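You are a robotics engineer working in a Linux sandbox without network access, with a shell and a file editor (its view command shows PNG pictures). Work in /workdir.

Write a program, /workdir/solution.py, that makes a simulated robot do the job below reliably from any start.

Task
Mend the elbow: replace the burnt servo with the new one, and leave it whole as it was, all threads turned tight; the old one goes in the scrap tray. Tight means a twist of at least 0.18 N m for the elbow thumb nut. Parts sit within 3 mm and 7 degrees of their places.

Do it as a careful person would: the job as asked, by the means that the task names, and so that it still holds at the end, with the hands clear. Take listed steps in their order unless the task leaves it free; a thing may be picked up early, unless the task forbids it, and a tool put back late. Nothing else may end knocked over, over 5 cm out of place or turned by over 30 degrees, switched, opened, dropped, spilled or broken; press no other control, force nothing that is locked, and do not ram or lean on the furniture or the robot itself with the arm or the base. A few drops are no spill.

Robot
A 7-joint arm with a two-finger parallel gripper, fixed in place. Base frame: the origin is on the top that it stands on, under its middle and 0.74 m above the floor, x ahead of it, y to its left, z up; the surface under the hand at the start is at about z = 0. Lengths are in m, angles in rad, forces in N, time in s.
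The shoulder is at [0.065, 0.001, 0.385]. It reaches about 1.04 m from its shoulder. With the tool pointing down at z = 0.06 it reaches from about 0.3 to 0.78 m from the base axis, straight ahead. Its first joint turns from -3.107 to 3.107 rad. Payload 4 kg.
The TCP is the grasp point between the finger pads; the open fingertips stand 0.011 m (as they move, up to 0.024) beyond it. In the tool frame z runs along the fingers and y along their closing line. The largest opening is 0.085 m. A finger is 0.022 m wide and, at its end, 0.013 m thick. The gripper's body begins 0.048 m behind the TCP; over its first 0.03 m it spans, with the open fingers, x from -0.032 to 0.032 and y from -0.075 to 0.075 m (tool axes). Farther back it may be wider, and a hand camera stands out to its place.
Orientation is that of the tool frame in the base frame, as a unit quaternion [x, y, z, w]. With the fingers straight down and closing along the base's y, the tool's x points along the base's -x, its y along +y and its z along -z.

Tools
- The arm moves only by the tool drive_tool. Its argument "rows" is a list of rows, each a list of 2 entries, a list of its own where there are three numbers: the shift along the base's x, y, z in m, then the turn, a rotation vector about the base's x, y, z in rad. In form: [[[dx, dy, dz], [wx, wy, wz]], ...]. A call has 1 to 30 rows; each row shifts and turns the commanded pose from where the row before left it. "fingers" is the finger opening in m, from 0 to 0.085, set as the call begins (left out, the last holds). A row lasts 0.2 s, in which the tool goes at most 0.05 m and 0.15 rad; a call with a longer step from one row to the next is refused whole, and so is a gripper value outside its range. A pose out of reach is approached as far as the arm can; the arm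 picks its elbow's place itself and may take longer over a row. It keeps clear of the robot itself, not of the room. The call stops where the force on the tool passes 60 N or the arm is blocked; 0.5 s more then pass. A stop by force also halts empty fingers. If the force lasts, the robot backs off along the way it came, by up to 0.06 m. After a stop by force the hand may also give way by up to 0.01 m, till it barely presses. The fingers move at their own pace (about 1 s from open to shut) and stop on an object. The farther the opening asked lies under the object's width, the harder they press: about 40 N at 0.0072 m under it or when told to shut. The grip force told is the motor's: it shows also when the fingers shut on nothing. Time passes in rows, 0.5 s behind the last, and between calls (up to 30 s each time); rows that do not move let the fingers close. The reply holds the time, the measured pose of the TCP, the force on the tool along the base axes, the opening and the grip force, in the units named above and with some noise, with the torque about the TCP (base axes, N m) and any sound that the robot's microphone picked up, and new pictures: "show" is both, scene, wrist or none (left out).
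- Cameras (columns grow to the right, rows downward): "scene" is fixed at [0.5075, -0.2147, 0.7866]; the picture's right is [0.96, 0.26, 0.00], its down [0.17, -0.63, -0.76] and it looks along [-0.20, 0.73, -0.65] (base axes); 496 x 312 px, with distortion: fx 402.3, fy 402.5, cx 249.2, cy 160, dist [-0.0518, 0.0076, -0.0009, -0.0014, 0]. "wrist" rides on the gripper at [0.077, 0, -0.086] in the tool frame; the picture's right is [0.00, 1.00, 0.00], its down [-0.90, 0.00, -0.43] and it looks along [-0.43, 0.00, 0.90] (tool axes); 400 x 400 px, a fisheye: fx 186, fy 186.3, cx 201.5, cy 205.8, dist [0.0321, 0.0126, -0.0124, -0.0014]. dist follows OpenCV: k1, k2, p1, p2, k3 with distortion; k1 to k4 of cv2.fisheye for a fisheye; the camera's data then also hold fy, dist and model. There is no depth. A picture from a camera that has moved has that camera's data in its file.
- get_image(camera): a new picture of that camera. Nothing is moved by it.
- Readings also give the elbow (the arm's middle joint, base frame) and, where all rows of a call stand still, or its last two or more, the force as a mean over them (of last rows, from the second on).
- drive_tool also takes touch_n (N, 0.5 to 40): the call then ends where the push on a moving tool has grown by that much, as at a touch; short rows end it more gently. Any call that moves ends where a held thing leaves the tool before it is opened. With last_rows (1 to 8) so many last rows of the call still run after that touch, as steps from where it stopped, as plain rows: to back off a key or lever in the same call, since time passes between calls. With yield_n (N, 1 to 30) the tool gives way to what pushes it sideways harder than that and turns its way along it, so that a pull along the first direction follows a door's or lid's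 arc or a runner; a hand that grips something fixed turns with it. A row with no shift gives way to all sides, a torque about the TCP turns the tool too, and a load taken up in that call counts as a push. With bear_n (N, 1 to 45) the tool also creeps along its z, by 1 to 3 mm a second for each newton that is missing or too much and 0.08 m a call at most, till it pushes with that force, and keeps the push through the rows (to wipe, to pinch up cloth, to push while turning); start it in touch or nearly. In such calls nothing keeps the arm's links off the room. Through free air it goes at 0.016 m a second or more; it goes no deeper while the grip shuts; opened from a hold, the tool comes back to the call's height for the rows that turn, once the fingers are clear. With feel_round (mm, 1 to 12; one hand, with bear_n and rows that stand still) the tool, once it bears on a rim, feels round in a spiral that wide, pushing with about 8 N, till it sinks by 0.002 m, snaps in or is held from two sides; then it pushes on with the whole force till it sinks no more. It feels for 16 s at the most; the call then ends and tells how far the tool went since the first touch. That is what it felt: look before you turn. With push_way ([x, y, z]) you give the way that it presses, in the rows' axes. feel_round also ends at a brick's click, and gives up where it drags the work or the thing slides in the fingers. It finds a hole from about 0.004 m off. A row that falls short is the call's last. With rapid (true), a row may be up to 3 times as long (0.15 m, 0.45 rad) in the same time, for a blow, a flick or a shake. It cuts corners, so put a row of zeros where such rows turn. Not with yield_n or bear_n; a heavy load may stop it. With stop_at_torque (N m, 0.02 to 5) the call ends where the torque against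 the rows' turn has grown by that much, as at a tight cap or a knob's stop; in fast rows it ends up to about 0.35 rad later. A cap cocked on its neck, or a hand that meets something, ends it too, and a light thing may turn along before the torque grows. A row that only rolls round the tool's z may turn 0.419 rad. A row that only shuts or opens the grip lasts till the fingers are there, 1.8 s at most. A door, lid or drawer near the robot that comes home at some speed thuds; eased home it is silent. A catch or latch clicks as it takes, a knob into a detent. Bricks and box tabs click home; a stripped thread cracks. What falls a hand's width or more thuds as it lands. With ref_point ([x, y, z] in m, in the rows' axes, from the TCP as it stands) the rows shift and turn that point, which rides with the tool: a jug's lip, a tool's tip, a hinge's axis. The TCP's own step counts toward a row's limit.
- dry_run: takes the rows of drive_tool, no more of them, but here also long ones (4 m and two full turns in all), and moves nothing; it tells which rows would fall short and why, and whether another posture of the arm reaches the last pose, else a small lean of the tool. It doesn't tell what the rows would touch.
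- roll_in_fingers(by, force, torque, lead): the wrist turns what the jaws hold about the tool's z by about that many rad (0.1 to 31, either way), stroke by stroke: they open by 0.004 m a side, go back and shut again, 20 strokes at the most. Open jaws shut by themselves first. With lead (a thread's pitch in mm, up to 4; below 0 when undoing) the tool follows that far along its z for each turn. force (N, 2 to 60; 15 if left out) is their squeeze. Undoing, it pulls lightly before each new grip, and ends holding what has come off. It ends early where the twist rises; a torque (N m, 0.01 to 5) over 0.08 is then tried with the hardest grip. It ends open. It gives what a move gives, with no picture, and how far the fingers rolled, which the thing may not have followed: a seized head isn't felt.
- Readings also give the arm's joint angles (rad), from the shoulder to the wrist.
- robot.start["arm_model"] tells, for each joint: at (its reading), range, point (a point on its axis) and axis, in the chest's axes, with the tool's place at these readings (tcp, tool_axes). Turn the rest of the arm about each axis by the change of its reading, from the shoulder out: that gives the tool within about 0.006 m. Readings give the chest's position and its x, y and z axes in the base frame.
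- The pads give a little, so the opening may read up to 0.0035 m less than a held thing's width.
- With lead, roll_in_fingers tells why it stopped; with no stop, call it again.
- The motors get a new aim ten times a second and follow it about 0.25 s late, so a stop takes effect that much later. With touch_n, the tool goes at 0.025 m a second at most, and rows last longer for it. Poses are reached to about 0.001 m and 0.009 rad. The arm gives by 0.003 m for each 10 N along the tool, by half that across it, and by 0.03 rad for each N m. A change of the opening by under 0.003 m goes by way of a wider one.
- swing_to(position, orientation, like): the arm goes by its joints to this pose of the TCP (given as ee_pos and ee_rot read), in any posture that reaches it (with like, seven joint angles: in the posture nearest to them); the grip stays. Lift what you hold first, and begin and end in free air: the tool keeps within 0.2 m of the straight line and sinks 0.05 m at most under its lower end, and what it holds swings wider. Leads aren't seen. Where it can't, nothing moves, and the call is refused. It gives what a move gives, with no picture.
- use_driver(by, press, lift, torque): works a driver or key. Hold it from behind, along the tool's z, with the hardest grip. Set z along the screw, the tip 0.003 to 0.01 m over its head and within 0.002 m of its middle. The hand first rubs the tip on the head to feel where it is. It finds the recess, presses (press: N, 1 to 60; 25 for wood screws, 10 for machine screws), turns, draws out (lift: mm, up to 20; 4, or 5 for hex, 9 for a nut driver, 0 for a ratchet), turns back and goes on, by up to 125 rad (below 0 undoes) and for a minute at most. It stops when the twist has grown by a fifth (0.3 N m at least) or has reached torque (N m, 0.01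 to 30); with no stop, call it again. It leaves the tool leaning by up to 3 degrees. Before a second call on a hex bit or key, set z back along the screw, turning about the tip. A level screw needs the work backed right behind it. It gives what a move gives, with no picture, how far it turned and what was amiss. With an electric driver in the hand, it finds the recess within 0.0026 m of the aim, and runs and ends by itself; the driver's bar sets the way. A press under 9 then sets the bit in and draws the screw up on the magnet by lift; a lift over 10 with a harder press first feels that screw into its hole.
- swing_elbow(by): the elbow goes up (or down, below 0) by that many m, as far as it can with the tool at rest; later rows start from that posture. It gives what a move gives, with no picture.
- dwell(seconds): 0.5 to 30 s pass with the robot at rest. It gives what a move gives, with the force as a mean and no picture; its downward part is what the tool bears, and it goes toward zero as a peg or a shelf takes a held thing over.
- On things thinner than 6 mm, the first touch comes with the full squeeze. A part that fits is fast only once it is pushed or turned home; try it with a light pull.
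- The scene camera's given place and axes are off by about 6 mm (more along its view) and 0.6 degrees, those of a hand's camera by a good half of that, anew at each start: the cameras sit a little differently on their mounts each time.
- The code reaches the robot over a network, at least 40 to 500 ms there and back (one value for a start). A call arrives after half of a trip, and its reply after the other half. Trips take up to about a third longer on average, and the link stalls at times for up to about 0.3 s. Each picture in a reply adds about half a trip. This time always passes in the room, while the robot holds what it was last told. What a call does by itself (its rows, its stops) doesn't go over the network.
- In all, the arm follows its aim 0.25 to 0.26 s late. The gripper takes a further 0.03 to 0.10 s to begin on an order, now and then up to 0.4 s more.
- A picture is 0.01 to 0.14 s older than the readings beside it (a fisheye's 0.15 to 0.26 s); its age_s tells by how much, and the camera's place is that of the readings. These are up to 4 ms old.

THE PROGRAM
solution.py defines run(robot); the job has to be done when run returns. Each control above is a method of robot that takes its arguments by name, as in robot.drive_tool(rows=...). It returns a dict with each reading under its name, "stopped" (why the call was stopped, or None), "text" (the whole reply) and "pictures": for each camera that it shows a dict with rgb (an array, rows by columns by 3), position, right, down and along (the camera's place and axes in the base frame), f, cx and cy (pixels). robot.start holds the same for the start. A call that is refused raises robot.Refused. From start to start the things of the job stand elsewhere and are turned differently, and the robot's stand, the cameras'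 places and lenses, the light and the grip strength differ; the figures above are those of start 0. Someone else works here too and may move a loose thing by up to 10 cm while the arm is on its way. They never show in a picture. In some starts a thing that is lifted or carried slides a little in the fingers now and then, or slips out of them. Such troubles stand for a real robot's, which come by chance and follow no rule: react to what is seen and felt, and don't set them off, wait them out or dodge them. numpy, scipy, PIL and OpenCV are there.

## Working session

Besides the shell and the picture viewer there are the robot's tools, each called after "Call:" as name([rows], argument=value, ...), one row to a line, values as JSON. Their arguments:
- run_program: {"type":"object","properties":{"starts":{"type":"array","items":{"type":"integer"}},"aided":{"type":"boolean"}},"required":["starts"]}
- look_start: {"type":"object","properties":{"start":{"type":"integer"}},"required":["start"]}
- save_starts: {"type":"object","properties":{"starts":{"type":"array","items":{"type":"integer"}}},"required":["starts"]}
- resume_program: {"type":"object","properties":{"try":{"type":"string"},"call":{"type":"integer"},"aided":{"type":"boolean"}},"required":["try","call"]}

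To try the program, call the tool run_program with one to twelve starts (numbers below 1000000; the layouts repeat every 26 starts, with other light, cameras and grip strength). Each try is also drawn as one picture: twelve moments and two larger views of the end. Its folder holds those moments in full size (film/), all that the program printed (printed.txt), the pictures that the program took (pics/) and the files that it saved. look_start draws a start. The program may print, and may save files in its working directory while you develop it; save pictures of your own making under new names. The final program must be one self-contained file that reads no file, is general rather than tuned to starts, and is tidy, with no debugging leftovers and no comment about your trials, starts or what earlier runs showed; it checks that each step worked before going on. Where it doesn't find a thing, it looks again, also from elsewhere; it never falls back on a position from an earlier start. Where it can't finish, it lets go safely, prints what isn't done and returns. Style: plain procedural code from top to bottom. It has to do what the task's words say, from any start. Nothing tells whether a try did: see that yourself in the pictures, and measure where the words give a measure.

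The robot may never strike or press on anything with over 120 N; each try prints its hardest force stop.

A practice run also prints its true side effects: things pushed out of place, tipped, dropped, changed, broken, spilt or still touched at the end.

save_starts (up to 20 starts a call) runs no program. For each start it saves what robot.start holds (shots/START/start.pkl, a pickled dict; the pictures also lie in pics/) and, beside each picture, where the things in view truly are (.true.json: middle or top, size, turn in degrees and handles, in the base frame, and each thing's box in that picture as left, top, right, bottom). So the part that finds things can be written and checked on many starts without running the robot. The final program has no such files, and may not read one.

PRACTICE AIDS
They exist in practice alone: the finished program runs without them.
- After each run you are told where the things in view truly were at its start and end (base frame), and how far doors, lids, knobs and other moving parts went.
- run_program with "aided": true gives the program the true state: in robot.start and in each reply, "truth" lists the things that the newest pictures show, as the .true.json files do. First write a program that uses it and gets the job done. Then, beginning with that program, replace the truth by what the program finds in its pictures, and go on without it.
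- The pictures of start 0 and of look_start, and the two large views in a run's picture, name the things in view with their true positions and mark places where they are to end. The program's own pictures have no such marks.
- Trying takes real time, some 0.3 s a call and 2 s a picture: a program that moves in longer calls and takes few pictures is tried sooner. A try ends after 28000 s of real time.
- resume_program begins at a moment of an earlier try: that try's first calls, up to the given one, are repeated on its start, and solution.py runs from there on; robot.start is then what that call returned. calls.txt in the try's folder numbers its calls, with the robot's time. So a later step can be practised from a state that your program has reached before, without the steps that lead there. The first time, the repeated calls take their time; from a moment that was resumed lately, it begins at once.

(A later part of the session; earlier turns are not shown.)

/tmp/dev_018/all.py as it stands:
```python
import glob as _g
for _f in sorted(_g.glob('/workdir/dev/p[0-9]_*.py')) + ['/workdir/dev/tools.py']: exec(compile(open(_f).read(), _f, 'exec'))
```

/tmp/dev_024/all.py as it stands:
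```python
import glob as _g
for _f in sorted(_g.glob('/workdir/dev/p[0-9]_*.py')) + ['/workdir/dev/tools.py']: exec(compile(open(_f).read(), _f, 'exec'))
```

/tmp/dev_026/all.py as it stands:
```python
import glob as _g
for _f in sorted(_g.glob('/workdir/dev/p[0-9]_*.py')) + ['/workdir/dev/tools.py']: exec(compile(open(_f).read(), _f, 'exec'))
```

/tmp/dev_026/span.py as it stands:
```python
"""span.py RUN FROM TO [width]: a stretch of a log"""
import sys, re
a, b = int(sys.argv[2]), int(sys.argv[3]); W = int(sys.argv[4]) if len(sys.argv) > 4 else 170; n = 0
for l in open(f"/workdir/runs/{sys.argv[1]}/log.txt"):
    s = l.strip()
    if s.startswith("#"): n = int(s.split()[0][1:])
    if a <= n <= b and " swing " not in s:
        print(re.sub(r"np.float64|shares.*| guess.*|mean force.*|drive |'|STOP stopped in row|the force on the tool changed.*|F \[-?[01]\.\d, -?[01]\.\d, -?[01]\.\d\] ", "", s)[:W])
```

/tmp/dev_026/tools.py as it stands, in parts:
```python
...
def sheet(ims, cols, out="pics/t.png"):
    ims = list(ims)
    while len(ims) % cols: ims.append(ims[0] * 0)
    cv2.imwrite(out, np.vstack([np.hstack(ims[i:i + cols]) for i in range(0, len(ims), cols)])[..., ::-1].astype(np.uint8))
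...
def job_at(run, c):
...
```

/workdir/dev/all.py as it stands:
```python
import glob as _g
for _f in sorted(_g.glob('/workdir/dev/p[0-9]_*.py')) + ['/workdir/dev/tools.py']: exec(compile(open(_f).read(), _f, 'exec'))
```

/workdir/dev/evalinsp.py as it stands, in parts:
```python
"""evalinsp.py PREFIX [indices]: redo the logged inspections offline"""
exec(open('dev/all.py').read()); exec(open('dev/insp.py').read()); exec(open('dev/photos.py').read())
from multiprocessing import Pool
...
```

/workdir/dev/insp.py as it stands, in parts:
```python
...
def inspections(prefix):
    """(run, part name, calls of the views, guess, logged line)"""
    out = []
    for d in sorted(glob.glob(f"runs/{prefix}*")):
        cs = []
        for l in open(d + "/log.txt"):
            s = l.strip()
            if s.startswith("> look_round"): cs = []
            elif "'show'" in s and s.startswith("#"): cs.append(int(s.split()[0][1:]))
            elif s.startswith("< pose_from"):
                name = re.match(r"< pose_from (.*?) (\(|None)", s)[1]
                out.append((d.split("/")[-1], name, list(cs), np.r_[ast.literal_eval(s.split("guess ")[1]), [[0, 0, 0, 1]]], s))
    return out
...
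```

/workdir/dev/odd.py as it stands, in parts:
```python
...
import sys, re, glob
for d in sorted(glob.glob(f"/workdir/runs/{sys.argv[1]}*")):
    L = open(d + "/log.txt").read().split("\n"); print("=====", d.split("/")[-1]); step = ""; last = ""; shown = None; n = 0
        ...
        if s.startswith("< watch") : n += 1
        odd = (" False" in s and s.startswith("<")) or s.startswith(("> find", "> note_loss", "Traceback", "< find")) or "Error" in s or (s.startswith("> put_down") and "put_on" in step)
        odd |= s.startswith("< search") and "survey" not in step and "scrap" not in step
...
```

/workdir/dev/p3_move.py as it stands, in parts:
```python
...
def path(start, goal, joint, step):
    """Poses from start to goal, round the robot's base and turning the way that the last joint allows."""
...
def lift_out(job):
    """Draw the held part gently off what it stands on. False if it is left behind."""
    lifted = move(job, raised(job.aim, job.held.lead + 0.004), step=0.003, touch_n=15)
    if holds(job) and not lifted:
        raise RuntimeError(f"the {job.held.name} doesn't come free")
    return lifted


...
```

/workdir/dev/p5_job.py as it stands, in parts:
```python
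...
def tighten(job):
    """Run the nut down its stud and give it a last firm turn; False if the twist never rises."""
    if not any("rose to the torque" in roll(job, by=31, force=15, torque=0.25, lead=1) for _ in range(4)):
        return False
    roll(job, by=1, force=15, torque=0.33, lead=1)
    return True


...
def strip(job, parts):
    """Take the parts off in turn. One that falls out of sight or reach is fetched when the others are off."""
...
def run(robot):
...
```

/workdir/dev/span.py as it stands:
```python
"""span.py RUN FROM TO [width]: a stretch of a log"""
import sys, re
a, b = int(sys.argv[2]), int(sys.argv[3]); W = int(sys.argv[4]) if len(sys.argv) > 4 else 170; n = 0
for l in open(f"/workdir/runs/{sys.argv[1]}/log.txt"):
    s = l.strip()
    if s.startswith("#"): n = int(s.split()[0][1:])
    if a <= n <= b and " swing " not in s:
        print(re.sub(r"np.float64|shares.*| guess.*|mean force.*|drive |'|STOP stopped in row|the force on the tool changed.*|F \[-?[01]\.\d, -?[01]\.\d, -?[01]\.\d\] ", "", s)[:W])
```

Call:
run_program(starts=[165,166,167,168,170,172,174,176,178,182], aided=true)

```text
start 165: the program ran to its end; ended at 1517 s after 366 calls; force stops 0; side effects: none; picture: runs/028_start165/film.png
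truly, at the start (base frame, m): new servo middle [0.326, 0.039, 0.022], turned -101.0 degrees; forearm link middle [0.552, 0.204, 0.083], turned 45.0 degrees; bearing bridge middle [0.506, 0.158, 0.089], turned 45.0 degrees; elbow thumb nut middle [0.542, 0.123, 0.102], turned 45.0 degrees; elbow thumb nut middle [0.471, 0.194, 0.102], turned 45.0 degrees; burnt servo middle [0.499, 0.151, 0.044], turned 45.0 degrees; scrap top [0.67, 0.441, 0.004], turned 25.0 degrees; elbow leaflet middle [0.303, 0.338, 0.133], turned 43.0 degrees
truly, at the end (base frame, m): new servo middle [0.499, 0.151, 0.044], turned 45.0 degrees; forearm link middle [0.552, 0.204, 0.083], turned 45.0 degrees; bearing bridge middle [0.506, 0.158, 0.089], turned -135.0 degrees; elbow thumb nut middle [0.542, 0.123, 0.102], turned 170.0 degrees; elbow thumb nut middle [0.471, 0.194, 0.102], turned 17.0 degrees; burnt servo middle [0.654, 0.453, 0.016], turned 179.0 degrees; scrap top [0.67, 0.441, 0.004], turned 25.0 degrees; scrap tray middle [0.67, 0.441, 0.018], turned 25.0 degrees; output flange middle [0.867, 0.42, 0.029], turned 58.0 degrees; elbow leaflet middle [0.303, 0.338, 0.133], turned 43.0 degrees; orange filament spool middle [0.57, 0.745, 0.033], turned 62.0 degrees
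Done: the new servo is in, both nuts are tight, and the burnt servo is in the tray.
calls 366 cpu 127

start 166: the program ran to its end; ended at 1661 s after 468 calls; force stops 0; side effects: none; picture: runs/028_start166/film.png
truly, at the start (base frame, m): new servo middle [0.017, -0.323, 0.022], turned -116.0 degrees; forearm link middle [0.204, -0.552, 0.083], turned -45.0 degrees; bearing bridge middle [0.158, -0.506, 0.089], turned -45.0 degrees; elbow thumb nut middle [0.123, -0.542, 0.102], turned -45.0 degrees; elbow thumb nut middle [0.194, -0.471, 0.102], turned -45.0 degrees; burnt servo middle [0.151, -0.499, 0.044], turned -45.0 degrees; scrap top [0.482, -0.686, 0.004], turned -86.0 degrees
truly, at the end (base frame, m): new servo middle [0.15, -0.499, 0.044], turned -45.0 degrees; forearm link middle [0.204, -0.552, 0.083], turned -46.0 degrees; bearing bridge middle [0.159, -0.506, 0.089], turned 135.0 degrees; elbow thumb nut middle [0.123, -0.542, 0.102], turned 19.0 degrees; elbow thumb nut middle [0.194, -0.471, 0.102], turned -138.0 degrees; burnt servo middle [0.478, -0.68, 0.026], turned 78.0 degrees; scrap top [0.482, -0.686, 0.004], turned -86.0 degrees; scrap tray middle [0.482, -0.686, 0.018], turned -86.0 degrees; elbow leaflet middle [0.351, -0.306, 0.133], turned -61.0 degrees; output flange middle [0.42, -0.867, 0.029], turned -32.0 degrees; orange filament spool middle [0.745, -0.57, 0.033], turned -28.0 degrees
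Going over it once more, as there is no room on the bench for the forearm.
Done: the new servo is in, both nuts are tight, and the burnt servo is in the tray.
calls 468 cpu 146

start 167: the program ran to its end; ended at 2740 s after 1023 calls; force stops 0; side effects: none; picture: runs/028_start167/film.png
truly, at the start (base frame, m): new servo middle [0.13, 0.351, 0.022], turned -60.0 degrees; servo horn middle [0.294, 0.371, 0.069], turned 45.0 degrees; forearm link middle [0.34, 0.416, 0.083], turned 45.0 degrees; bearing bridge middle [0.294, 0.371, 0.089], turned 45.0 degrees; elbow thumb nut middle [0.33, 0.335, 0.102], turned 45.0 degrees; elbow thumb nut middle [0.259, 0.406, 0.102], turned 45.0 degrees; burnt servo middle [0.286, 0.363, 0.044], turned 45.0 degrees; scrap top [0.536, 0.666, 0.004], turned 51.0 degrees; elbow leaflet middle [0.018, 0.455, 0.133], turned 48.0 degrees
truly, at the end (base frame, m): new servo middle [0.13, 0.351, 0.022], turned -60.0 degrees; servo horn middle [0.357, 0.419, 0.026], turned -148.0 degrees; forearm link middle [0.317, 0.578, 0.012], turned 45.0 degrees; bearing bridge middle [0.226, 0.67, 0.005], turned 0.0 degrees; elbow thumb nut middle [0.436, 0.314, 0.008], turned -51.0 degrees; elbow thumb nut middle [0.297, 0.643, 0.008], turned 4.0 degrees; burnt servo middle [0.286, 0.363, 0.044], turned 45.0 degrees; scrap top [0.536, 0.666, 0.004], turned 51.0 degrees; elbow leaflet middle [0.018, 0.455, 0.133], turned 48.0 degrees; scrap tray middle [0.536, 0.666, 0.018], turned 51.0 degrees
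Going over it once more, as the horn doesn't come off.
Stopped, as the horn doesn't come off. Not done: put the burnt servo in the scrap tray; fit the new servo; fit the horn; fit the forearm; fit the bridge; fit the back nut; fit the front nut.
calls 1023 cpu 617

start 168: the program ran to its end; ended at 2018 s after 620 calls; force stops 0; side effects: none; picture: runs/028_start168/film.png
truly, at the start (base frame, m): new servo middle [0.346, -0.05, 0.022], turned -78.0 degrees; forearm link middle [0.552, 0.204, 0.083], turned 45.0 degrees; bearing bridge middle [0.506, 0.158, 0.089], turned 45.0 degrees; elbow thumb nut middle [0.542, 0.123, 0.102], turned 45.0 degrees; elbow thumb nut middle [0.471, 0.194, 0.102], turned 45.0 degrees; burnt servo middle [0.499, 0.151, 0.044], turned 45.0 degrees; scrap top [0.69, 0.424, 0.004], turned 25.0 degrees; elbow leaflet middle [0.27, 0.339, 0.133], turned 51.0 degrees
truly, at the end (base frame, m): new servo middle [0.346, -0.05, 0.022], turned -78.0 degrees; servo horn middle [0.648, 0.136, 0.01], turned -93.0 degrees; forearm link middle [0.739, 0.223, 0.012], turned 45.0 degrees; bearing bridge middle [0.519, 0.356, 0.005], turned 90.0 degrees; elbow thumb nut middle [0.54, 0.021, 0.008], turned 124.0 degrees; elbow thumb nut middle [0.57, 0.478, 0.008], turned -38.0 degrees; burnt servo middle [0.489, 0.168, 0.048], turned 84.0 degrees; scrap top [0.69, 0.424, 0.004], turned 25.0 degrees; scrap tray middle [0.69, 0.424, 0.018], turned 25.0 degrees; elbow leaflet middle [0.27, 0.339, 0.133], turned 51.0 degrees; output flange middle [0.867, 0.42, 0.029], turned 58.0 degrees
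Going over it once more, as there is no room on the bench for the horn.
Stopped, as the burnt servo is nowhere to be seen. Not done: put the burnt servo in the scrap tray; fit the new servo; fit the horn; fit the forearm; fit the bridge; fit the back nut; fit the front nut.
calls 620 cpu 505

start 170: the program ran to its end; ended at 786 s after 185 calls; force stops 0; side effects: none; picture: runs/028_start170/film.png
truly, at the start (base frame, m): new servo middle [0.735, 0.12, 0.022], turned -76.0 degrees; forearm link middle [0.715, -0.004, 0.083], turned 180.0 degrees; bearing bridge middle [0.78, -0.004, 0.089], turned 180.0 degrees; elbow thumb nut middle [0.78, 0.046, 0.102], turned 180.0 degrees; elbow thumb nut middle [0.78, -0.054, 0.102], turned 180.0 degrees; burnt servo middle [0.791, -0.004, 0.044], turned 180.0 degrees; scrap top [0.464, -0.112, 0.004], turned 172.0 degrees; scrap tray middle [0.464, -0.112, 0.018], turned 172.0 degrees; output flange middle [0.34, 0.066, 0.029], turned -167.0 degrees; orange filament spool middle [0.32, -0.374, 0.033], turned -163.0 degrees
truly, at the end (base frame, m): new servo middle [0.735, 0.12, 0.022], turned -76.0 degrees; servo horn middle [0.708, -0.163, 0.009], turned -21.0 degrees; forearm link middle [0.426, 0.075, 0.012], turned -135.0 degrees; bearing bridge middle [0.525, 0.035, 0.005], turned 180.0 degrees; elbow thumb nut middle [0.599, 0.117, 0.008], turned -24.0 degrees; elbow thumb nut middle [0.48, -0.253, 0.008], turned -76.0 degrees; burnt servo middle [0.791, -0.004, 0.044], turned -180.0 degrees; scrap top [0.464, -0.112, 0.004], turned 172.0 degrees; elbow leaflet middle [0.806, -0.299, 0.133], turned 167.0 degrees; scrap tray middle [0.464, -0.112, 0.018], turned 172.0 degrees
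Going over it once more, as the horn is out of the hand's reach.
Stopped, as the horn is out of the hand's reach. Not done: put the burnt servo in the scrap tray; fit the new servo; fit the horn; fit the forearm; fit the bridge; fit the back nut; fit the front nut.
calls 185 cpu 67

start 172: the program ran to its end; ended at 1432 s after 446 calls; force stops 0; side effects: none; picture: runs/028_start172/film.png
truly, at the start (base frame, m): new servo middle [0.244, 0.388, 0.022], turned -54.0 degrees; forearm link middle [0.411, 0.346, 0.083], turned 45.0 degrees; bearing bridge middle [0.365, 0.3, 0.089], turned 45.0 degrees; elbow thumb nut middle [0.4, 0.264, 0.102], turned 45.0 degrees; elbow thumb nut middle [0.33, 0.335, 0.102], turned 45.0 degrees; burnt servo middle [0.357, 0.292, 0.044], turned 45.0 degrees; scrap top [0.538, 0.549, 0.004], turned 53.0 degrees; elbow leaflet middle [0.096, 0.533, 0.133], turned 53.0 degrees
truly, at the end (base frame, m): new servo middle [0.357, 0.293, 0.044], turned 45.0 degrees; servo horn middle [0.365, 0.301, 0.069], turned -135.0 degrees; forearm link middle [0.411, 0.347, 0.083], turned 45.0 degrees; bearing bridge middle [0.365, 0.3, 0.089], turned 45.0 degrees; elbow thumb nut middle [0.4, 0.264, 0.102], turned -24.0 degrees; elbow thumb nut middle [0.135, 0.371, 0.013], turned 135.0 degrees; burnt servo middle [0.536, 0.551, 0.026], turned 52.0 degrees; scrap top [0.538, 0.549, 0.004], turned 53.0 degrees; elbow leaflet middle [0.096, 0.533, 0.133], turned 53.0 degrees
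Going over it once more, as there is no room on the bench for the forearm.
Stopped, as the back nut is out of the hand's reach. Not done: fit the back nut.
calls 446 cpu 135

start 174: the program ran to its end; ended at 2224 s after 640 calls; force stops 0; side effects: none; picture: runs/028_start174/film.png
truly, at the start (base frame, m): new servo middle [0.595, 0.016, 0.022], turned -37.0 degrees; forearm link middle [0.715, -0.004, 0.083], turned 180.0 degrees; bearing bridge middle [0.78, -0.004, 0.089], turned 180.0 degrees; elbow thumb nut middle [0.78, 0.046, 0.102], turned 180.0 degrees; elbow thumb nut middle [0.78, -0.054, 0.102], turned 180.0 degrees; burnt servo middle [0.791, -0.004, 0.044], turned 180.0 degrees; scrap top [0.456, -0.081, 0.004], turned -158.0 degrees; output flange middle [0.34, 0.066, 0.029], turned -167.0 degrees; scrap tray middle [0.456, -0.081, 0.018], turned -158.0 degrees
truly, at the end (base frame, m): new servo middle [0.607, 0.048, 0.019], turned -41.0 degrees; servo horn middle [0.661, 0.128, 0.01], turned -136.0 degrees; forearm link middle [0.48, 0.108, 0.012], turned -180.0 degrees; bearing bridge middle [0.63, -0.134, 0.005], turned -134.0 degrees; elbow thumb nut middle [0.75, 0.126, 0.008], turned 87.0 degrees; elbow thumb nut middle [0.735, -0.153, 0.008], turned -76.0 degrees; burnt servo middle [0.549, 0.047, 0.018], turned 107.0 degrees; scrap top [0.456, -0.081, 0.004], turned -158.0 degrees; scrap tray middle [0.456, -0.081, 0.018], turned -158.0 degrees; output flange middle [0.34, 0.066, 0.029], turned -167.0 degrees; elbow leaflet middle [0.689, -0.339, 0.133], turned 168.0 degrees; orange filament spool middle [0.32, -0.374, 0.033], turned -163.0 degrees
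Going over it once more, as the horn doesn't come off.
Stopped, as the burnt servo is nowhere to be seen. Not done: put the burnt servo in the scrap tray; fit the new servo; fit the horn; fit the forearm; fit the bridge; fit the back nut; fit the front nut.
calls 640 cpu 435

start 176: the program ran to its end; ended at 868 s after 253 calls; force stops 0; side effects: none; picture: runs/028_start176/film.png
truly, at the start (base frame, m): new servo middle [0.231, -0.217, 0.022], turned 99.0 degrees; forearm link middle [0.535, -0.146, 0.083], turned 0.0 degrees; bearing bridge middle [0.47, -0.146, 0.089], turned 0.0 degrees; elbow thumb nut middle [0.47, -0.196, 0.102], turned 0.0 degrees; elbow thumb nut middle [0.47, -0.096, 0.102], turned 0.0 degrees; burnt servo middle [0.459, -0.146, 0.044], turned 0.0 degrees; scrap top [0.855, -0.101, 0.004], turned 8.0 degrees
truly, at the end (base frame, m): new servo middle [0.408, -0.096, 0.024], turned -7.0 degrees; servo horn middle [0.674, -0.17, 0.01], turned 54.0 degrees; forearm link middle [0.74, -0.216, 0.012], turned 0.0 degrees; bearing bridge middle [0.47, -0.005, 0.005], turned 45.0 degrees; elbow thumb nut middle [0.424, -0.287, 0.008], turned -83.0 degrees; elbow thumb nut middle [0.411, -0.026, 0.008], turned -74.0 degrees; burnt servo middle [0.845, -0.099, 0.026], turned 8.0 degrees; scrap top [0.855, -0.101, 0.004], turned 8.0 degrees; elbow leaflet middle [0.562, 0.157, 0.133], turned -15.0 degrees
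Going over it once more, as there is no room on the bench for the new servo.
Stopped, as there is no room on the bench for the new servo. Not done: fit the new servo; fit the horn; fit the forearm; fit the bridge; fit the back nut; fit the front nut.
calls 253 cpu 83

start 178: the program ran to its end; ended at 2575 s after 812 calls; force stops 1, the hardest at 78 N; side effects: el nut0 on the floor; el burnt was dropped, not set down; picture: runs/028_start178/film.png
truly, at the start (base frame, m): new servo middle [0.279, -0.211, 0.022], turned -102.0 degrees; forearm link middle [0.535, -0.146, 0.083], turned 0.0 degrees; bearing bridge middle [0.47, -0.146, 0.089], turned 0.0 degrees; elbow thumb nut middle [0.47, -0.196, 0.102], turned 0.0 degrees; elbow thumb nut middle [0.47, -0.096, 0.102], turned 0.0 degrees; burnt servo middle [0.459, -0.146, 0.044], turned 0.0 degrees; scrap top [0.767, 0.003, 0.004], turned 1.0 degrees
truly, at the end (base frame, m): new servo middle [0.459, -0.145, 0.044], turned 0.0 degrees; servo horn middle [0.47, -0.145, 0.069], turned -1.0 degrees; forearm link middle [0.676, -0.142, 0.019], turned 15.0 degrees; bearing bridge middle [0.621, -0.007, 0.005], turned -135.0 degrees; elbow thumb nut middle [0.451, -0.014, -0.732], turned -49.0 degrees; elbow thumb nut middle [0.727, 0.123, 0.008], turned -26.0 degrees; burnt servo middle [0.78, 0.024, 0.016], turned -45.0 degrees; scrap top [0.767, 0.008, 0.004], turned 2.0 degrees; scrap tray middle [0.767, 0.008, 0.018], turned 2.0 degrees; output flange middle [0.91, -0.216, 0.029], turned 13.0 degrees
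Going over it once more, as the front nut is nowhere to be seen.
Stopped, as there is no room on the bench for the forearm. Not done: fit the forearm; fit the bridge; fit the back nut; fit the front nut.
calls 812 cpu 420

start 182: the program ran to its end; ended at 1935 s after 519 calls; force stops 0; side effects: none; picture: runs/028_start182/film.png
truly, at the start (base frame, m): new servo middle [0.124, 0.261, 0.022], turned -131.0 degrees; forearm link middle [0.34, 0.416, 0.083], turned 45.0 degrees; bearing bridge middle [0.294, 0.371, 0.089], turned 45.0 degrees; elbow thumb nut middle [0.33, 0.335, 0.102], turned 45.0 degrees; elbow thumb nut middle [0.259, 0.406, 0.102], turned 45.0 degrees; burnt servo middle [0.286, 0.363, 0.044], turned 45.0 degrees; scrap top [0.461, 0.684, 0.004], turned 80.0 degrees
truly, at the end (base frame, m): new servo middle [0.287, 0.363, 0.044], turned 45.0 degrees; forearm link middle [0.341, 0.416, 0.083], turned 45.0 degrees; bearing bridge middle [0.295, 0.371, 0.089], turned -135.0 degrees; elbow thumb nut middle [0.33, 0.335, 0.102], turned -94.0 degrees; elbow thumb nut middle [0.259, 0.406, 0.102], turned 19.0 degrees; burnt servo middle [0.458, 0.68, 0.026], turned -100.0 degrees; scrap top [0.461, 0.684, 0.004], turned 80.0 degrees; scrap tray middle [0.461, 0.684, 0.018], turned 80.0 degrees; output flange middle [0.655, 0.632, 0.029], turned 58.0 degrees; elbow leaflet middle [0.044, 0.447, 0.133], turned 59.0 degrees; orange filament spool middle [0.358, 0.957, 0.033], turned 62.0 degrees
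Going over it once more, as there is no room on the bench for the back nut.
Done: the new servo is in, both nuts are tight, and the burnt servo is in the tray.
calls 519 cpu 165
```

```bash
cd /workdir; cat > dev/drops.py <<'EOF'
"""drops.py RUNPREFIX [width]: the story of each loss"""
import sys, re, glob
W = int(sys.argv[2]) if len(sys.argv) > 2 else 200
for d in sorted(glob.glob(f"/workdir/runs/{sys.argv[1]}*")):
    print("=====", d.split("/")[-1]); last = ""; prev = ""; press = False; out = []
    for l in open(d + "/log.txt"):
        s = l.strip()
        if s.startswith("#"): last = s.split()[0]
        show = s.startswith(("DROP", "FAILED", "< pose_from", "> drag", "Traceback")) or "RuntimeError" in s and s != prev or "left the tool" in s
        show |= "STOP" in s and not any(k in s for k in ("force on the tool changed", "come off", "rose to the torque")) or "hardest press" in s and not press or "out of reach" in s and "swing" not in s
        press |= "hardest press" in s; prev = s
        if show:
            t = re.sub(r" guess.*| t\d+\.\d(?=\))|\.\d(?=[ )])| y-45\b| y180\b|, 0.0, 0.0, 0.0|\[\[|\]\]|< pose_from |< Runtime|drive |F \[[^]]*\]|stopped in |approached as far as the arm can", "", s)[:W]
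            if "None" in t and out and "None" in out[-1]: out[-1] += "+"
            else: out.append(("" if s.startswith("#") else last + " ") + t)
    print("\n".join(out))
EOF
for s in 165 166 167 168 170; do python3 dev/drops.py 028_start$s 120; done | head -150
```

```text
===== 028_start165
#73 DROP bridge
#92 bridge (44 -69 11 y-8) tilt 0 TRUE (44 -69 17) tilt 180 1.84, 0.96
#105 DROP bridge
#122 bridge (149 -94 0 y-44) tilt 0 TRUE (149 -95 5) tilt 180 1.95, 2.28
#133 DROP forearm
#174 DROP horn
#191 horn (-165 -139 -1 y135) tilt 0 TRUE (-165 -139 0 y-46) tilt 0 2.07, 2.23
#202 DROP burnt servo
#220 burnt servo (297 89 16 y-105) tilt 90 TRUE (312 103 15) tilt 90 1.61, 90.26
===== 028_start166
#72 DROP bridge
#88 bridge (137 -91 8 y21) tilt 9 TRUE (137 -92 14 y45) tilt 172 1.73, 8.75
#119 DROP forearm
#135 forearm (30 -174 10 y5) tilt 38  1.88, 38.04
#165 forearm (-283 -128 19 y-154) tilt 144  1.76, 143.73
#183 Error there is no room on the bench for the forearm
#183 Error there is no room on the bench for the forearm
#187 > drag forearm
#212 forearm (48 -115 -0 y163) tilt 0  2.34, 0.71
#224 DROP horn
#241 horn (-91 -48 11 y-8) tilt 0  1.81, 1.49
#274 DROP burnt servo
#296 burnt servo (348 104 3 y123) tilt 0  1.85, 0.73
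===== 028_start167
#96 DROP forearm
#113 forearm (148 129 -0 y0) tilt 0 TRUE (149 130 -0 y-0) tilt 0 2.64, 2.3
#124 DROP horn
#142 horn (78 -4 25 y-122) tilt 81 TRUE (77 -13 25) tilt 82 1.84, 81.23
#184 horn (81 -0 25 y-108) tilt 89 TRUE (79 -9 25) tilt 90 1.85, 89.14
#203 horn (81 -0 26 y-108) tilt 89 TRUE (79 -9 25) tilt 90 1.77, 89.03
#222 horn (81 -0 25 y69) tilt 89 TRUE (79 -9 25) tilt 90 1.87, 88.77
#241 horn (81 -0 26 y-109) tilt 89 TRUE (79 -9 25) tilt 90 1.7, 88.86
#260 horn (81 -0 25 y76) tilt 90 TRUE (79 -9 25) tilt 90 1.67, 89.72
#279 horn (81 -0 25 y73) tilt 89 TRUE (79 -9 25) tilt 90 1.8, 89.5
#298 horn (81 -0 26 y73) tilt 90 TRUE (79 -9 25) tilt 90 1.76, 89.52
#317 horn (81 -0 26 y-109) tilt 88 TRUE (79 -9 25) tilt 90 1.75, 88.2
#336 horn (81 -0 25 y-105) tilt 90 TRUE (79 -9 25) tilt 90 1.78, 89.58
#336 Error the horn doesn't come off
#355 horn (81 -0 26 y62) tilt 88 TRUE (79 -9 25) tilt 90 1.85, 88.44
#374 horn (81 -0 26 y-109) tilt 89 TRUE (79 -9 25) tilt 90 1.83, 89.27
#393 horn (81 -0 26 y70) tilt 89 TRUE (79 -9 25) tilt 90 1.7, 89.15
#412 horn (81 -0 25 y-105) tilt 90 TRUE (79 -9 25) tilt 90 1.72, 89.71
#431 horn (81 -0 25 y71) tilt 89 TRUE (79 -9 25) tilt 90 1.78, 89.09
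#450 horn (81 -0 25 y75) tilt 90 TRUE (79 -9 25) tilt 90 1.72, 89.67
#469 horn (81 -0 25 y-104) tilt 90 TRUE (79 -9 25) tilt 90 1.79, 89.87
#488 horn (81 -0 25 y-107) tilt 89 TRUE (79 -9 25) tilt 90 1.9, 88.87
#507 horn (81 -0 25 y71) tilt 89 TRUE (79 -9 25) tilt 90 1.84, 88.83
#526 horn (81 -0 26 y-106) tilt 89 TRUE (79 -9 25) tilt 90 1.8, 89.42
#545 horn (81 -0 25 y71) tilt 89 TRUE (79 -9 25) tilt 90 1.78, 88.74
#564 horn (81 -0 25 y70) tilt 89 TRUE (79 -9 25) tilt 90 1.78, 88.92
#564 Error the horn doesn't come off
#585 horn (81 -0 26 y71) tilt 89 TRUE (79 -9 25) tilt 90 1.69, 89.0
#604 horn (81 -0 26 y-103) tilt 90 TRUE (79 -9 25) tilt 90 1.82, 89.88
#623 horn (81 -0 26 y-109) tilt 89 TRUE (79 -9 25) tilt 90 1.9, 88.75
#642 horn (81 -0 26 y-111) tilt 88 TRUE (79 -9 25) tilt 90 1.77, 88.28
#661 horn (81 -0 26 y-105) tilt 89 TRUE (79 -9 25) tilt 90 1.68, 89.4
#680 horn (81 -0 25 y72) tilt 89 TRUE (79 -9 25) tilt 90 1.84, 89.04
#699 horn (81 -0 26 y74) tilt 89 TRUE (79 -9 25) tilt 90 1.61, 89.3
#718 horn (81 -0 25 y-105) tilt 90 TRUE (79 -9 25) tilt 90 1.69, 89.69
#737 horn (81 -0 25 y74) tilt 89 TRUE (79 -9 25) tilt 90 1.82, 89.42
#756 horn (81 -0 26 y-104) tilt 90 TRUE (79 -9 25) tilt 90 1.8, 89.6
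#775 horn (81 -0 26 y-106) tilt 89 TRUE (79 -9 25) tilt 90 1.86, 89.01
#794 horn (81 -0 25 y-107) tilt 89 TRUE (79 -9 25) tilt 90 1.73, 89.39
#794 Error the horn doesn't come off
#813 horn (81 -0 25 y72) tilt 89 TRUE (79 -9 25) tilt 90 1.82, 89.35
#832 horn (81 -0 25 y-107) tilt 89 TRUE (79 -9 25) tilt 90 1.84, 89.13
#851 horn (81 -0 25 y66) tilt 88 TRUE (79 -9 25) tilt 90 1.9, 88.42
#870 horn (81 -0 25 y73) tilt 89 TRUE (79 -9 25) tilt 90 1.77, 89.45
#889 horn (81 -0 26 y73) tilt 89 TRUE (79 -9 25) tilt 90 1.88, 89.38
#908 horn (81 -0 26 y-107) tilt 89 TRUE (79 -9 25) tilt 90 1.86, 89.2
#927 horn (81 -0 25 y71) tilt 89 TRUE (79 -9 25) tilt 90 1.81, 89.04
#946 horn (81 -0 25 y-106) tilt 89 TRUE (79 -9 25) tilt 90 1.84, 89.34
#965 horn (81 -0 25 y-106) tilt 89 TRUE (79 -9 25) tilt 90 1.8, 89.31
#984 horn (81 -0 25 y-105) tilt 90 TRUE (79 -9 25) tilt 90 1.84, 89.53
#1003 horn (81 -0 26 y74) tilt 89 TRUE (79 -9 25) tilt 90 1.8, 89.47
#1022 horn (81 -0 26 y-104) tilt 89 TRUE (79 -9 25) tilt 90 1.72, 89.46
#1022 Error the horn doesn't come off
===== 028_start168
#90 DROP forearm
#130 DROP horn
#148 horn (40 30 30 y7) tilt 147 TRUE (46 31 21) tilt 147 1.67, 146.72
#161 DROP horn
#179 horn (222 71 13 y-167) tilt 82 TRUE (232 71 13) tilt 82 1.78, 81.89
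#201 Error there is no room on the bench for the horn
#201 Error there is no room on the bench for the horn
#225 horn None  TRUE (83 -115 0 y-138) tilt 0 0.68, 179.71++++++++++
#355 horn (84 -116 -1 y-136) tilt 0 TRUE (83 -115 0 y-138) tilt 0 2.1, 1.29
#367 DROP burnt servo
#385 burnt servo None  TRUE (-5 19 48) tilt 94 0.71, 170.26+++++++++++++++++++++
#620 Error the burnt servo is nowhere to be seen
===== 028_start170
#73 DROP bridge
#112 DROP forearm
#152 DROP horn
#170 horn (65 161 17 y-29) tilt 145 TRUE (71 159 9 y-179) tilt 147 1.55, 145.24
#180 > drag horn
#181 Error the horn is out of the hand's reach
#181 > drag horn
#182 Error the horn is out of the hand's reach
#183 > drag horn
#184 Error the horn is out of the hand's reach
#184 > drag horn
#185 Error the horn is out of the hand's reach
```

```bash
cd /workdir; for s in 172 174 176 178 182; do python3 dev/drops.py 028_start$s 130; done | awk '{k=$2" "$3; if (k==p && n++>2) next; if (k!=p) n=0; p=k; print}' | head -110
```

```text
===== 028_start172
#30 DROP front nut
#47 front nut (-89 -130 0 y-111) tilt 0 TRUE (-89 -129 0 y-63) tilt 0 2.01, 1.07
#81 DROP bridge
#99 DROP bridge
#139 DROP forearm
#156 forearm (106 -27 24 y-4) tilt 56 TRUE (122 -36 30) tilt 56 2.18, 55.55
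#184 forearm (106 -29 26 y-77) tilt 89 TRUE (120 -39 26) tilt 90 2.04, 89.41
#192 Error there is no room on the bench for the forearm
#192 Error there is no room on the bench for the forearm
#227 forearm (260 -131 -0 y81) tilt 0 TRUE (260 -130 -0 y80) tilt 0 2.51, 0.69
#240 DROP horn
#256 horn (14 -141 -1 y135) tilt 0 TRUE (14 -140 -0) tilt 0 2.13, 1.97
#406 t1355 1 {'touch_n': 4} (0 50 147 y-179)  w0 q7 -0.19 el 0.72 STOP row 1: the held thing left the tool; the commanded pose is
#421 back nut (-118 215 14 y179) tilt 89 TRUE (-107 216 14) tilt 90 1.52, 88.88
#444 > drag back nut
#445 Error the back nut is out of the hand's reach
===== 028_start174
#26 new servo None  TRUE (185 -19 -0 y143) tilt 0 0.59, 177.34+
#47 new servo (185 -19 -1 y143) tilt 0 TRUE (185 -19 -0 y143) tilt 0 2.03, 0.5
#61 DROP front nut
#123 DROP bridge
#290 Error the horn doesn't come off
#364 DROP burnt servo
#384 burnt servo None  TRUE (231 -50 17 y-179) tilt 132 0.41, 152.42+++++++++++++++++++++++
#639 Error the burnt servo is nowhere to be seen
===== 028_start176
#113 DROP horn
#128 horn (130 -3 26 y162) tilt 87 TRUE (141 -5 26 y0) tilt 90 1.4, 86.67
#140 DROP horn
#156 horn (204 -23 -1 y54) tilt 0 TRUE (205 -23 0 y54) tilt 0 1.68, 1.35
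#187 DROP new servo
#204 new servo (-63 27 24 y106) tilt 90 TRUE (-59 49 24 y0) tilt 90 1.78, 90.14
#234 Error there is no room on the bench for the new servo
#234 Error there is no room on the bench for the new servo
#249 Error there is no room on the bench for the new servo
#249 Error there is no room on the bench for the new servo
===== 028_start178
#75 DROP bridge
#93 bridge (148 139 0 y-141) tilt 0 TRUE (147 139 0 y39) tilt 0 1.78, 0.16
#125 DROP horn
#143 horn (73 -98 13 y69) tilt 83 TRUE (69 -108 14 y0) tilt 82 1.82, 82.85
#175 horn (85 -136 -1 y174) tilt 0 TRUE (84 -137 0 y174) tilt 0 1.94, 1.3
#191 DROP burnt servo
#242 horn (13 -132 -1 y151) tilt 0 TRUE (12 -132 0 y152) tilt 0 1.99, 2.39
#319 DROP front nut
#335 front nut None  TRUE (255 269 0 y-25) tilt 0 0.56, 90.41+++++++++++
#472 t1569 17  (-347 440 163 y-141)  w70 q7 -1.73 el 0.74 STOP row 13: the force on the tool passed its limit at 78 N (the
#485 front nut None  TRUE (255 269 0 y-25) tilt 0 1.14, 130.04++++++
#562 Error the front nut is nowhere to be seen
#576 front nut None  TRUE (255 269 0 y-25) tilt 0 0.67, 151.68
#581 t1890 17  (-305 410 174 y-100)  w70 q7 0.21 el 0.77 STOP row 17: the arm was blocked (hand on something outside); th
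#584 front nut (-380 186 19 y-177) tilt 120 TRUE (255 269 0 y-25) tilt 0 1.37, 119.64
#584 > drag front nut
#585 Error the front nut is out of the hand's reach
#620 DROP forearm
#637 forearm None  TRUE (158 -0 57 y0) tilt 34 0.68, 93.68++++++++++++
#799 forearm (204 3 19 y-166) tilt 175 TRUE (205 3 19 y0) tilt 5 1.24, 174.6
#808 Error there is no room on the bench for the forearm
#808 Error there is no room on the bench for the forearm
===== 028_start182
#29 DROP front nut
#47 front nut (-72 -122 0 y-161) tilt 0 TRUE (-73 -121 0 y-98) tilt 0 1.94, 0.72
#62 DROP back nut
#78 back nut (223 144 15 y-71) tilt 178 TRUE (222 144 8 y-44) tilt 180 1.85, 177.94
#87 Error there is no room on the bench for the back nut
#87 Error there is no room on the bench for the back nut
#114 t657 4  (56 -123 191 y177)  w43 q7 -0.05 el 0.50  out of reach, : row 4 (row 4: joint 6 at its end (1 is at the shoulder); sh
#115 t658 4  (57 -123 199 y177)  w43 q7 -0.03 el 0.51  out of reach, : row 1 (row 1: joint 6 at its end (1 is at the shoulder); sh
#116 t660 4  (57 -124 206 y177)  w43 q7 -0.03 el 0.52  out of reach, : row 1 (row 1: joint 6 at its end (1 is at the shoulder); sh
#117 t661 4  (57 -124 213 y177)  w43 q7 -0.03 el 0.52  out of reach, : row 1 (row 1: joint 6 at its end (1 is at the shoulder); sh
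#118 t662 4  (57 -124 220 y176)  w43 q7 -0.03 el 0.53  out of reach, : row 1 (row 1: joint 6 at its end (1 is at the shoulder); sh
#119 t663 3  (58 -124 228 y177)  w43 q7 -0.03 el 0.53  out of reach, : row 1 (row 1: joint 6 at its end (1 is at the shoulder); sh
#120 t664 3  (59 -125 235 y176)  w43 q7 -0.04 el 0.55  out of reach, : row 1 (row 1: joint 6 at its end (1 is at the shoulder); sh
#121 t665 3  (60 -124 242 y176)  w43 q7 -0.04 el 0.55  out of reach, : row 1 (row 1: joint 6 at its end (1 is at the shoulder); sh
#122 t666 3  (59 -125 249 y176)  w43 q7 -0.03 el 0.56  out of reach, : row 1 (row 1: joint 6 at its end (1 is at the shoulder); sh
#123 t667 3  (61 -125 255 y176)  w43 q7 -0.03 el 0.56  out of reach, : row 1 (row 1: joint 6 at its end (1 is at the shoulder); sh
#124 t669 3  (61 -125 260 y176)  w43 q7 -0.02 el 0.57  out of reach, : row 1 (row 1: joint 6 at its end (1 is at the shoulder); sh
#125 t670 2  (60 -125 265 y176)  w43 q7 -0.02 el 0.57  out of reach, : row 1 (row 1: joint 6 at its end (1 is at the shoulder); sh
#126 t671 2  (61 -125 271 y176)  w43 q7 -0.03 el 0.58  out of reach, : row 1 (row 1: joint 6 at its end (1 is at the shoulder); sh
#126 Error the back nut is nowhere to be seen
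#140 DROP bridge
#158 bridge (211 188 0 y-176) tilt 0 TRUE (210 189 -0 y4) tilt 0 1.95, 0.56
#191 DROP horn
#207 horn (31 -139 -1 y87) tilt 0 TRUE (30 -139 0 y-91) tilt 0 1.9, 2.21
#219 back nut (-6 -124 14 y174) tilt 89 TRUE (3 -124 14 y-44) tilt 90 1.6, 89.35
#250 back nut (183 -131 15 y21) tilt 179 TRUE (182 -130 8 y-44) tilt 180 1.87, 179.23
#284 back nut (-136 -116 14 y84) tilt 92 TRUE (-145 -115 14 y-44) tilt 90 1.67, 91.51
#313 back nut (-125 -113 0 y-35) tilt 0 TRUE (-126 -113 0 y-80) tilt 0 1.93, 0.5
#352 DROP new servo
#369 new servo (92 -128 -1 y94) tilt 0 TRUE (92 -128 0 y94) tilt 0 1.96, 0.95
```

```bash
cd /workdir; python3 dev/span.py 028_start167 142 168 150; python3 dev/span.py 028_start167 184 192 150; echo; python3 dev/span.py 028_start170 170 182 200
```

```text
#142 t668 1 {show: wrist} (62.8 -48.4 139.2 y69.0 t0.4) w69.8 q7 -1.93 el 0.69
< pose_from horn (78.3 -4.1 25.4 y-122.2 t81.3) tilt 81 TRUE (77.2 -13.3 25.9 y-45.4 t0.1) tilt 82 [[1.84, 0.0, 0.0, 0.0, 81.23]]
< find horn None (78.3 -4.1 25.4 y-122.2 t81.3) TRUE (77.2 -13.3 25.9 y-45.4 t0.1) tilt 82 
> grasp horn
#144 t680 1 {fingers: (0.0321)} (62.8 -48.4 139.2 y69.0 t0.4) w31.8 q7 -1.93 el 0.69  
#145 t683 15  (74.0 -9.9 139.8 y168.6 t11.4) w31.8 q7 -0.88 el 0.70
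#146 t685 2 {touch_n: 4} (73.2 -10.1 112.0 y168.5 t11.3) w31.8 q7 -0.91 el 0.68
#147 t686 1 {show: wrist} (73.8 -10.3 112.6 y168.4 t11.3) w31.8 q7 -0.91 el 0.68
< confirm horn True (78.5 -4.0 25.5 y-120.8 t81.8) TRUE (77.2 -13.3 25.9 y-45.4 t0.1) tilt 82 
#148 t690 15 {touch_n: 4} (73.7 -10.0 52.6 y168.5 t11.6) w31.8 q7 -0.96 el 0.64
#149 t690 1 {show: wrist} (73.4 -10.1 52.2 y168.5 t11.6) w31.8 q7 -0.96 el 0.64
< confirm horn True (79.5 -4.7 25.6 y-119.3 t82.6) TRUE (77.2 -13.3 25.9 y-45.4 t0.1) tilt 82 
< confirm horn True (79.2 -3.8 26.3 y-110.4 t86.6) TRUE (77.2 -13.3 25.9 y-45.4 t0.1) tilt 82 
#150 t692 1 {fingers: 0} (73.5 -10.0 52.3 y168.5 t11.6) w20.8 q7 -0.96 el 0.64  
#151 t693 1 {fingers: (0.0284)} (73.4 -10.1 52.3 y168.5 t11.6) w27.9 q7 -0.96 el 0.64  
#152 t694 5  (63.3 -8.4 102.1 y168.5 t11.6) w27.9 q7 -0.92 el 0.68
< grasp False grip [-1.  -7.1 26.3] [ 0.3 57.2] (69.0 -2.1 76.2 y-110.4 t86.6)  
> grasp horn
#154 t697 1 {fingers: (0.0296)} (63.2 -8.3 101.8 y168.5 t11.6) w29.9 q7 -0.92 el 0.68  
#155 t698 1  (64.0 -9.0 118.3 y168.5 t11.6) w29.9 q7 -0.90 el 0.69
#156 t699 1  (74.0 -9.6 118.1 y167.8 t11.6) w29.9 q7 -0.90 el 0.69
#157 t700 1 {touch_n: 4} (75.3 -8.9 100.8 y167.8 t11.6) w29.9 q7 -0.94 el 0.68
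#158 t701 1 {show: wrist} (75.5 -8.9 101.3 y167.8 t11.7) w29.9 q7 -0.94 el 0.68
< confirm horn True (80.4 -3.3 26.6 y-109.5 t87.1) TRUE (77.2 -13.3 25.9 y-45.4 t0.1) tilt 82 
#159 t704 15 {touch_n: 4} (75.4 -8.8 42.3 y167.9 t11.8) w29.9 q7 -0.99 el 0.64
#160 t705 1 {show: wrist} (75.3 -9.0 42.2 y167.9 t11.8) w29.9 q7 -0.99 el 0.64
< confirm horn True (80.7 -2.8 26.8 y-106.5 t87.9) TRUE (77.2 -13.3 25.9 y-45.4 t0.1) tilt 82 
< confirm horn True (81.0 -3.1 27.2 y-106.2 t88.2) TRUE (77.2 -13.3 25.9 y-45.4 t0.1) tilt 82 
#161 t707 1 {fingers: 0} (75.3 -8.8 42.3 y167.4 t11.8) w19.7 q7 -1.00 el 0.64  
#162 t708 1 {fingers: (0.0283)} (75.3 -8.8 42.3 y167.4 t11.8) w29.0 q7 -1.00 el 0.64  
#163 t709 5  (65.1 -8.4 91.2 y167.4 t12.0) w29.0 q7 -0.96 el 0.67
< grasp False grip [ 1.2 -6.9 15.6] [ 0.8 57.3] (71.0 -2.5 76.2 y-106.3 t88.4)  
> grasp horn
#165 t711 1 {fingers: (0.0289)} (65.1 -8.2 90.7 y167.4 t11.8) w29.0 q7 -0.96 el 0.67  
#166 t712 1  (65.3 -8.2 122.8 y167.4 t11.9) w29.0 q7 -0.93 el 0.70
#167 t713 3  (81.2 -9.3 122.1 y167.7 t5.5) w29.0 q7 -0.65 el 0.64
#168 t714 1 {touch_n: 4} (81.0 -9.7 107.9 y167.6 t5.5) w29.0 q7 -0.65 el 0.63
#184 t742 1 {show: wrist} (52.4 23.7 135.8 y-49.9 t0.1) w29.0 q7 1.82 el 0.68
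< pose_from horn (81.2 -0.7 25.9 y-108.5 t89.2) tilt 89 TRUE (79.4 -9.8 25.9 y-45.4 t0.1) tilt 90 [[1.85, 0.0, 0.0, 0.0, 89.14]]
< find horn None (81.2 -0.7 25.9 y-108.5 t89.2) TRUE (79.4 -9.8 25.9 y-45.4 t0.1) tilt 90 
< grasp False grip [ 0.6 -6.5 21.2] [-0.2 57.3] (47.0 19.9 114.6 y36.6 t88.3)  
> grasp horn
#186 t753 1 {fingers: (0.0284)} (52.4 23.7 135.8 y-49.9 t0.1) w29.0 q7 1.82 el 0.68  
#187 t758 21  (84.2 -8.3 135.5 y166.2 t11.6) w29.0 q7 -0.07 el 0.63
#188 t759 2 {touch_n: 4} (83.1 -8.5 113.1 y166.4 t11.6) w29.0 q7 -0.06 el 0.62
#189 t760 1 {show: wrist} (82.9 -8.6 112.9 y166.4 t11.4) w29.0 q7 -0.06 el 0.62
< confirm horn False (81.2 -0.7 25.9 y-108.5 t89.2) TRUE (79.4 -9.8 25.9 y-45.4 t0.1) tilt 90 
#190 t761 2  (83.0 -8.4 173.1 y166.4 t11.4) w29.0 q7 -0.09 el 0.65
> find horn
#191 t762 2  (82.9 -8.8 220.3 y166.4 t11.4) w29.0 q7 -0.11 el 0.67
#192 t764 5  (81.3 -0.0 221.0 y-169.7 t0.4) w29.0 q7 0.22 el 0.71

#170 t748 1 {show: wrist} (96.3 189.5 292.6 y-134.2 t0.0) w70.5 q7 -1.80 el 0.61
< pose_from horn (65.7 161.5 17.0 y-29.3 t34.7) tilt 145 TRUE (71.8 159.8 9.0 y-179.9 t0.0) tilt 147 [[1.55, 0.0, 0.0, 0.0, 145.24]]
< find horn None (65.7 161.5 17.0 y-29.3 t34.7) TRUE (71.8 159.8 9.0 y-179.9 t0.0) tilt 147 
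> grasp horn
#172 t759 1 {fingers: (0.0459)} (96.3 189.5 292.6 y-134.2 t0.0) w46.8 q7 -1.80 el 0.61  
#173 t765 29  (67.7 151.4 293.2 y74.5 t0.2) w46.8 q7 1.57 el 0.61
#174 t767 5  (67.4 151.7 292.4 y74.4 t34.3) w46.8 q7 1.40 el 0.55
#175 t768 4  (65.1 153.2 126.8 y74.5 t34.4) w46.8 q7 1.26 el 0.49
#176 t771 2 {touch_n: 4} (66.7 151.3 87.1 y74.5 t34.3) w46.8 q7 1.23 el 0.47
#177 t772 1 {show: wrist} (66.9 151.4 86.8 y74.5 t34.3) w46.8 q7 1.23 el 0.46
< confirm horn True (66.0 162.5 17.0 y-32.6 t34.1) TRUE (71.8 159.8 9.0 y-179.9 t0.0) tilt 147 
#178 t775 16 {touch_n: 4} (68.4 152.7 40.8 y72.3 t33.9) w46.8 q7 1.18 el 0.42  14: 
#179 t776 1 {show: wrist} (68.3 152.7 40.8 y72.2 t34.0) w46.8 q7 1.18 el 0.42
< confirm horn True (66.1 163.0 17.5 y-33.1 t33.3) TRUE (71.8 159.8 9.0 y-179.9 t0.0) tilt 147 
#180 t777 2  (68.1 153.1 86.1 y72.0 t33.9) w46.8 q7 1.20 el 0.46
< grasp False grip [-1.3  3.7 13. ] [ 26.6 -32.7] (67.0 162.3 76.0 y-31.9 t34.2)  
> grasp horn
> drag horn
#181 t779 1 {fingers: 0} (67.8 153.2 86.9 y72.0 t33.9) w0.0 q7 1.20 el 0.46  
< RuntimeError the horn is out of the hands reach
< RuntimeError the horn is out of the hands reach
< RuntimeError the horn is out of the hands reach
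> take_off front nut
> take_off back nut
> take_off bridge
> take_off forearm
> take_off horn
> grasp horn
> drag horn
#182 t781 1 {fingers: 0} (67.8 153.2 86.9 y72.0 t33.9) w0.0 q7 1.20 el 0.46  
< RuntimeError the horn is out of the hands reach
< RuntimeError the horn is out of the hands reach
< RuntimeError the horn is out of the hands reach
> stand_back
```

```bash
cd /workdir; cat > dev/pic.py <<'EOF'
"""pic.py RUN:CALL[:half] ... : wrist pictures at or after a call, with the believed parts drawn"""
exec(open('dev/all.py').read())
ims = []
for a in sys.argv[1:]:
    run, c, *rest = a.split(":"); run = glob.glob(f"runs/{run}*")[0][5:] if "_" in run else run
    cs = sorted(int(os.path.basename(f)[1:-4]) for f in glob.glob(f"runs/{run}/c[0-9]*.pkl")); c = next(k for k in cs if k >= int(c))
    job, r, v = job_at(run, c); im = cv2.resize(v.lens["rgb"][20:340, 40:360], (400, 400), interpolation=cv2.INTER_CUBIC)
    cv2.putText(im, f"{run[-3:]} #{c}", (5, 20), 0, 0.6, (255, 255, 0), 2); ims.append(im)
sheet(ims, 4)
EOF
python3 dev/pic.py 028_start168:368 028_start168:380 028_start170:160 028_start170:179 028_start172:408 028_start172:421 028_start174:200 028_start174:365 028_start178:621 028_start178:640 028_start178:465 028_start176:204; python3 dev/span.py 028_start174 150 200 140 | grep -v "^#" | head -30
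```

```text
< confirm bridge True (149.7 130.6 -0.0 y45.8 t0.0) TRUE (149.9 130.6 -0.3 y46.2 t0.1) tilt 0 
> take_off forearm
> grasp forearm
< confirm forearm True (49.6 0.0 71.1 y-0.0 t0.1) TRUE (50.4 0.4 70.9 y0.2 t0.1) tilt 0 
< confirm forearm True (49.5 0.3 71.3 y-0.0 t0.4) TRUE (50.4 0.4 70.9 y0.2 t0.1) tilt 0 
< confirm forearm True (49.5 0.2 71.3 y-0.0 t0.4) TRUE (50.4 0.4 70.9 y0.2 t0.1) tilt 0 
< grasp True grip [ 0.5  0.1 25.4] [0.5 0.4] (49.6 -0.6 71.3 y0.0 t0.6)  
> put_down forearm
< free_spot forearm (285.0 -110.0 0.0 y-0.1 t0.0)
< watch True grip [ 0.6 -0.4 25. ] [-0.   0.5] (285.9 -110.2 25.3 y-0.2 t0.6) TRUE (286.7 -109.9 24.9 y0.2 t0.1) tilt 1 
< confirm forearm True (285.6 -111.0 -0.0 y-0.1 t0.0) TRUE (285.7 -111.0 -0.1 y0.2 t0.1) tilt 0 
> take_off horn
> grasp horn
< confirm horn False (-0.0 0.0 59.0 y0.0 t0.0) TRUE (0.4 0.2 59.0 y0.2 t0.1) tilt 0 
< search horn False (-0.0 0.0 59.0 y0.0 t0.0) TRUE (0.4 0.2 59.0 y0.2 t0.1) tilt 0 
> find horn
< confirm horn True (0.1 -0.1 59.0 y-0.1 t0.1) TRUE (0.4 0.2 59.0 y0.2 t0.1) tilt 0 
< find horn None (0.1 -0.1 59.0 y-0.1 t0.1) TRUE (0.4 0.2 59.0 y0.2 t0.1) tilt 0 
< grasp False grip [ 0. -0. 26.] [-0.  0.] (40.1 0.4 193.6 y44.7 t0.3)  
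> grasp horn
< confirm horn False (0.1 -0.1 59.0 y-0.1 t0.1) TRUE (0.4 0.2 59.0 y0.2 t0.1) tilt 0 
< search horn False (0.1 -0.1 59.0 y-0.1 t0.1) TRUE (0.4 0.2 59.0 y0.2 t0.1) tilt 0 
> find horn
< confirm horn True (0.2 -0.2 58.9 y0.1 t0.1) TRUE (0.4 0.2 59.0 y0.2 t0.1) tilt 0 
< find horn None (0.2 -0.2 58.9 y0.1 t0.1) TRUE (0.4 0.2 59.0 y0.2 t0.1) tilt 0 
< grasp False grip [-0.  0. 26.] [-0. -0.] (40.3 0.1 194.3 y44.8 t0.1)  
> grasp horn
< confirm horn False (0.2 -0.2 58.9 y0.1 t0.1) TRUE (0.4 0.2 59.0 y0.2 t0.1) tilt 0 
< search horn False (0.2 -0.2 58.9 y0.1 t0.1) TRUE (0.4 0.2 59.0 y0.2 t0.1) tilt 0 
> find horn
```

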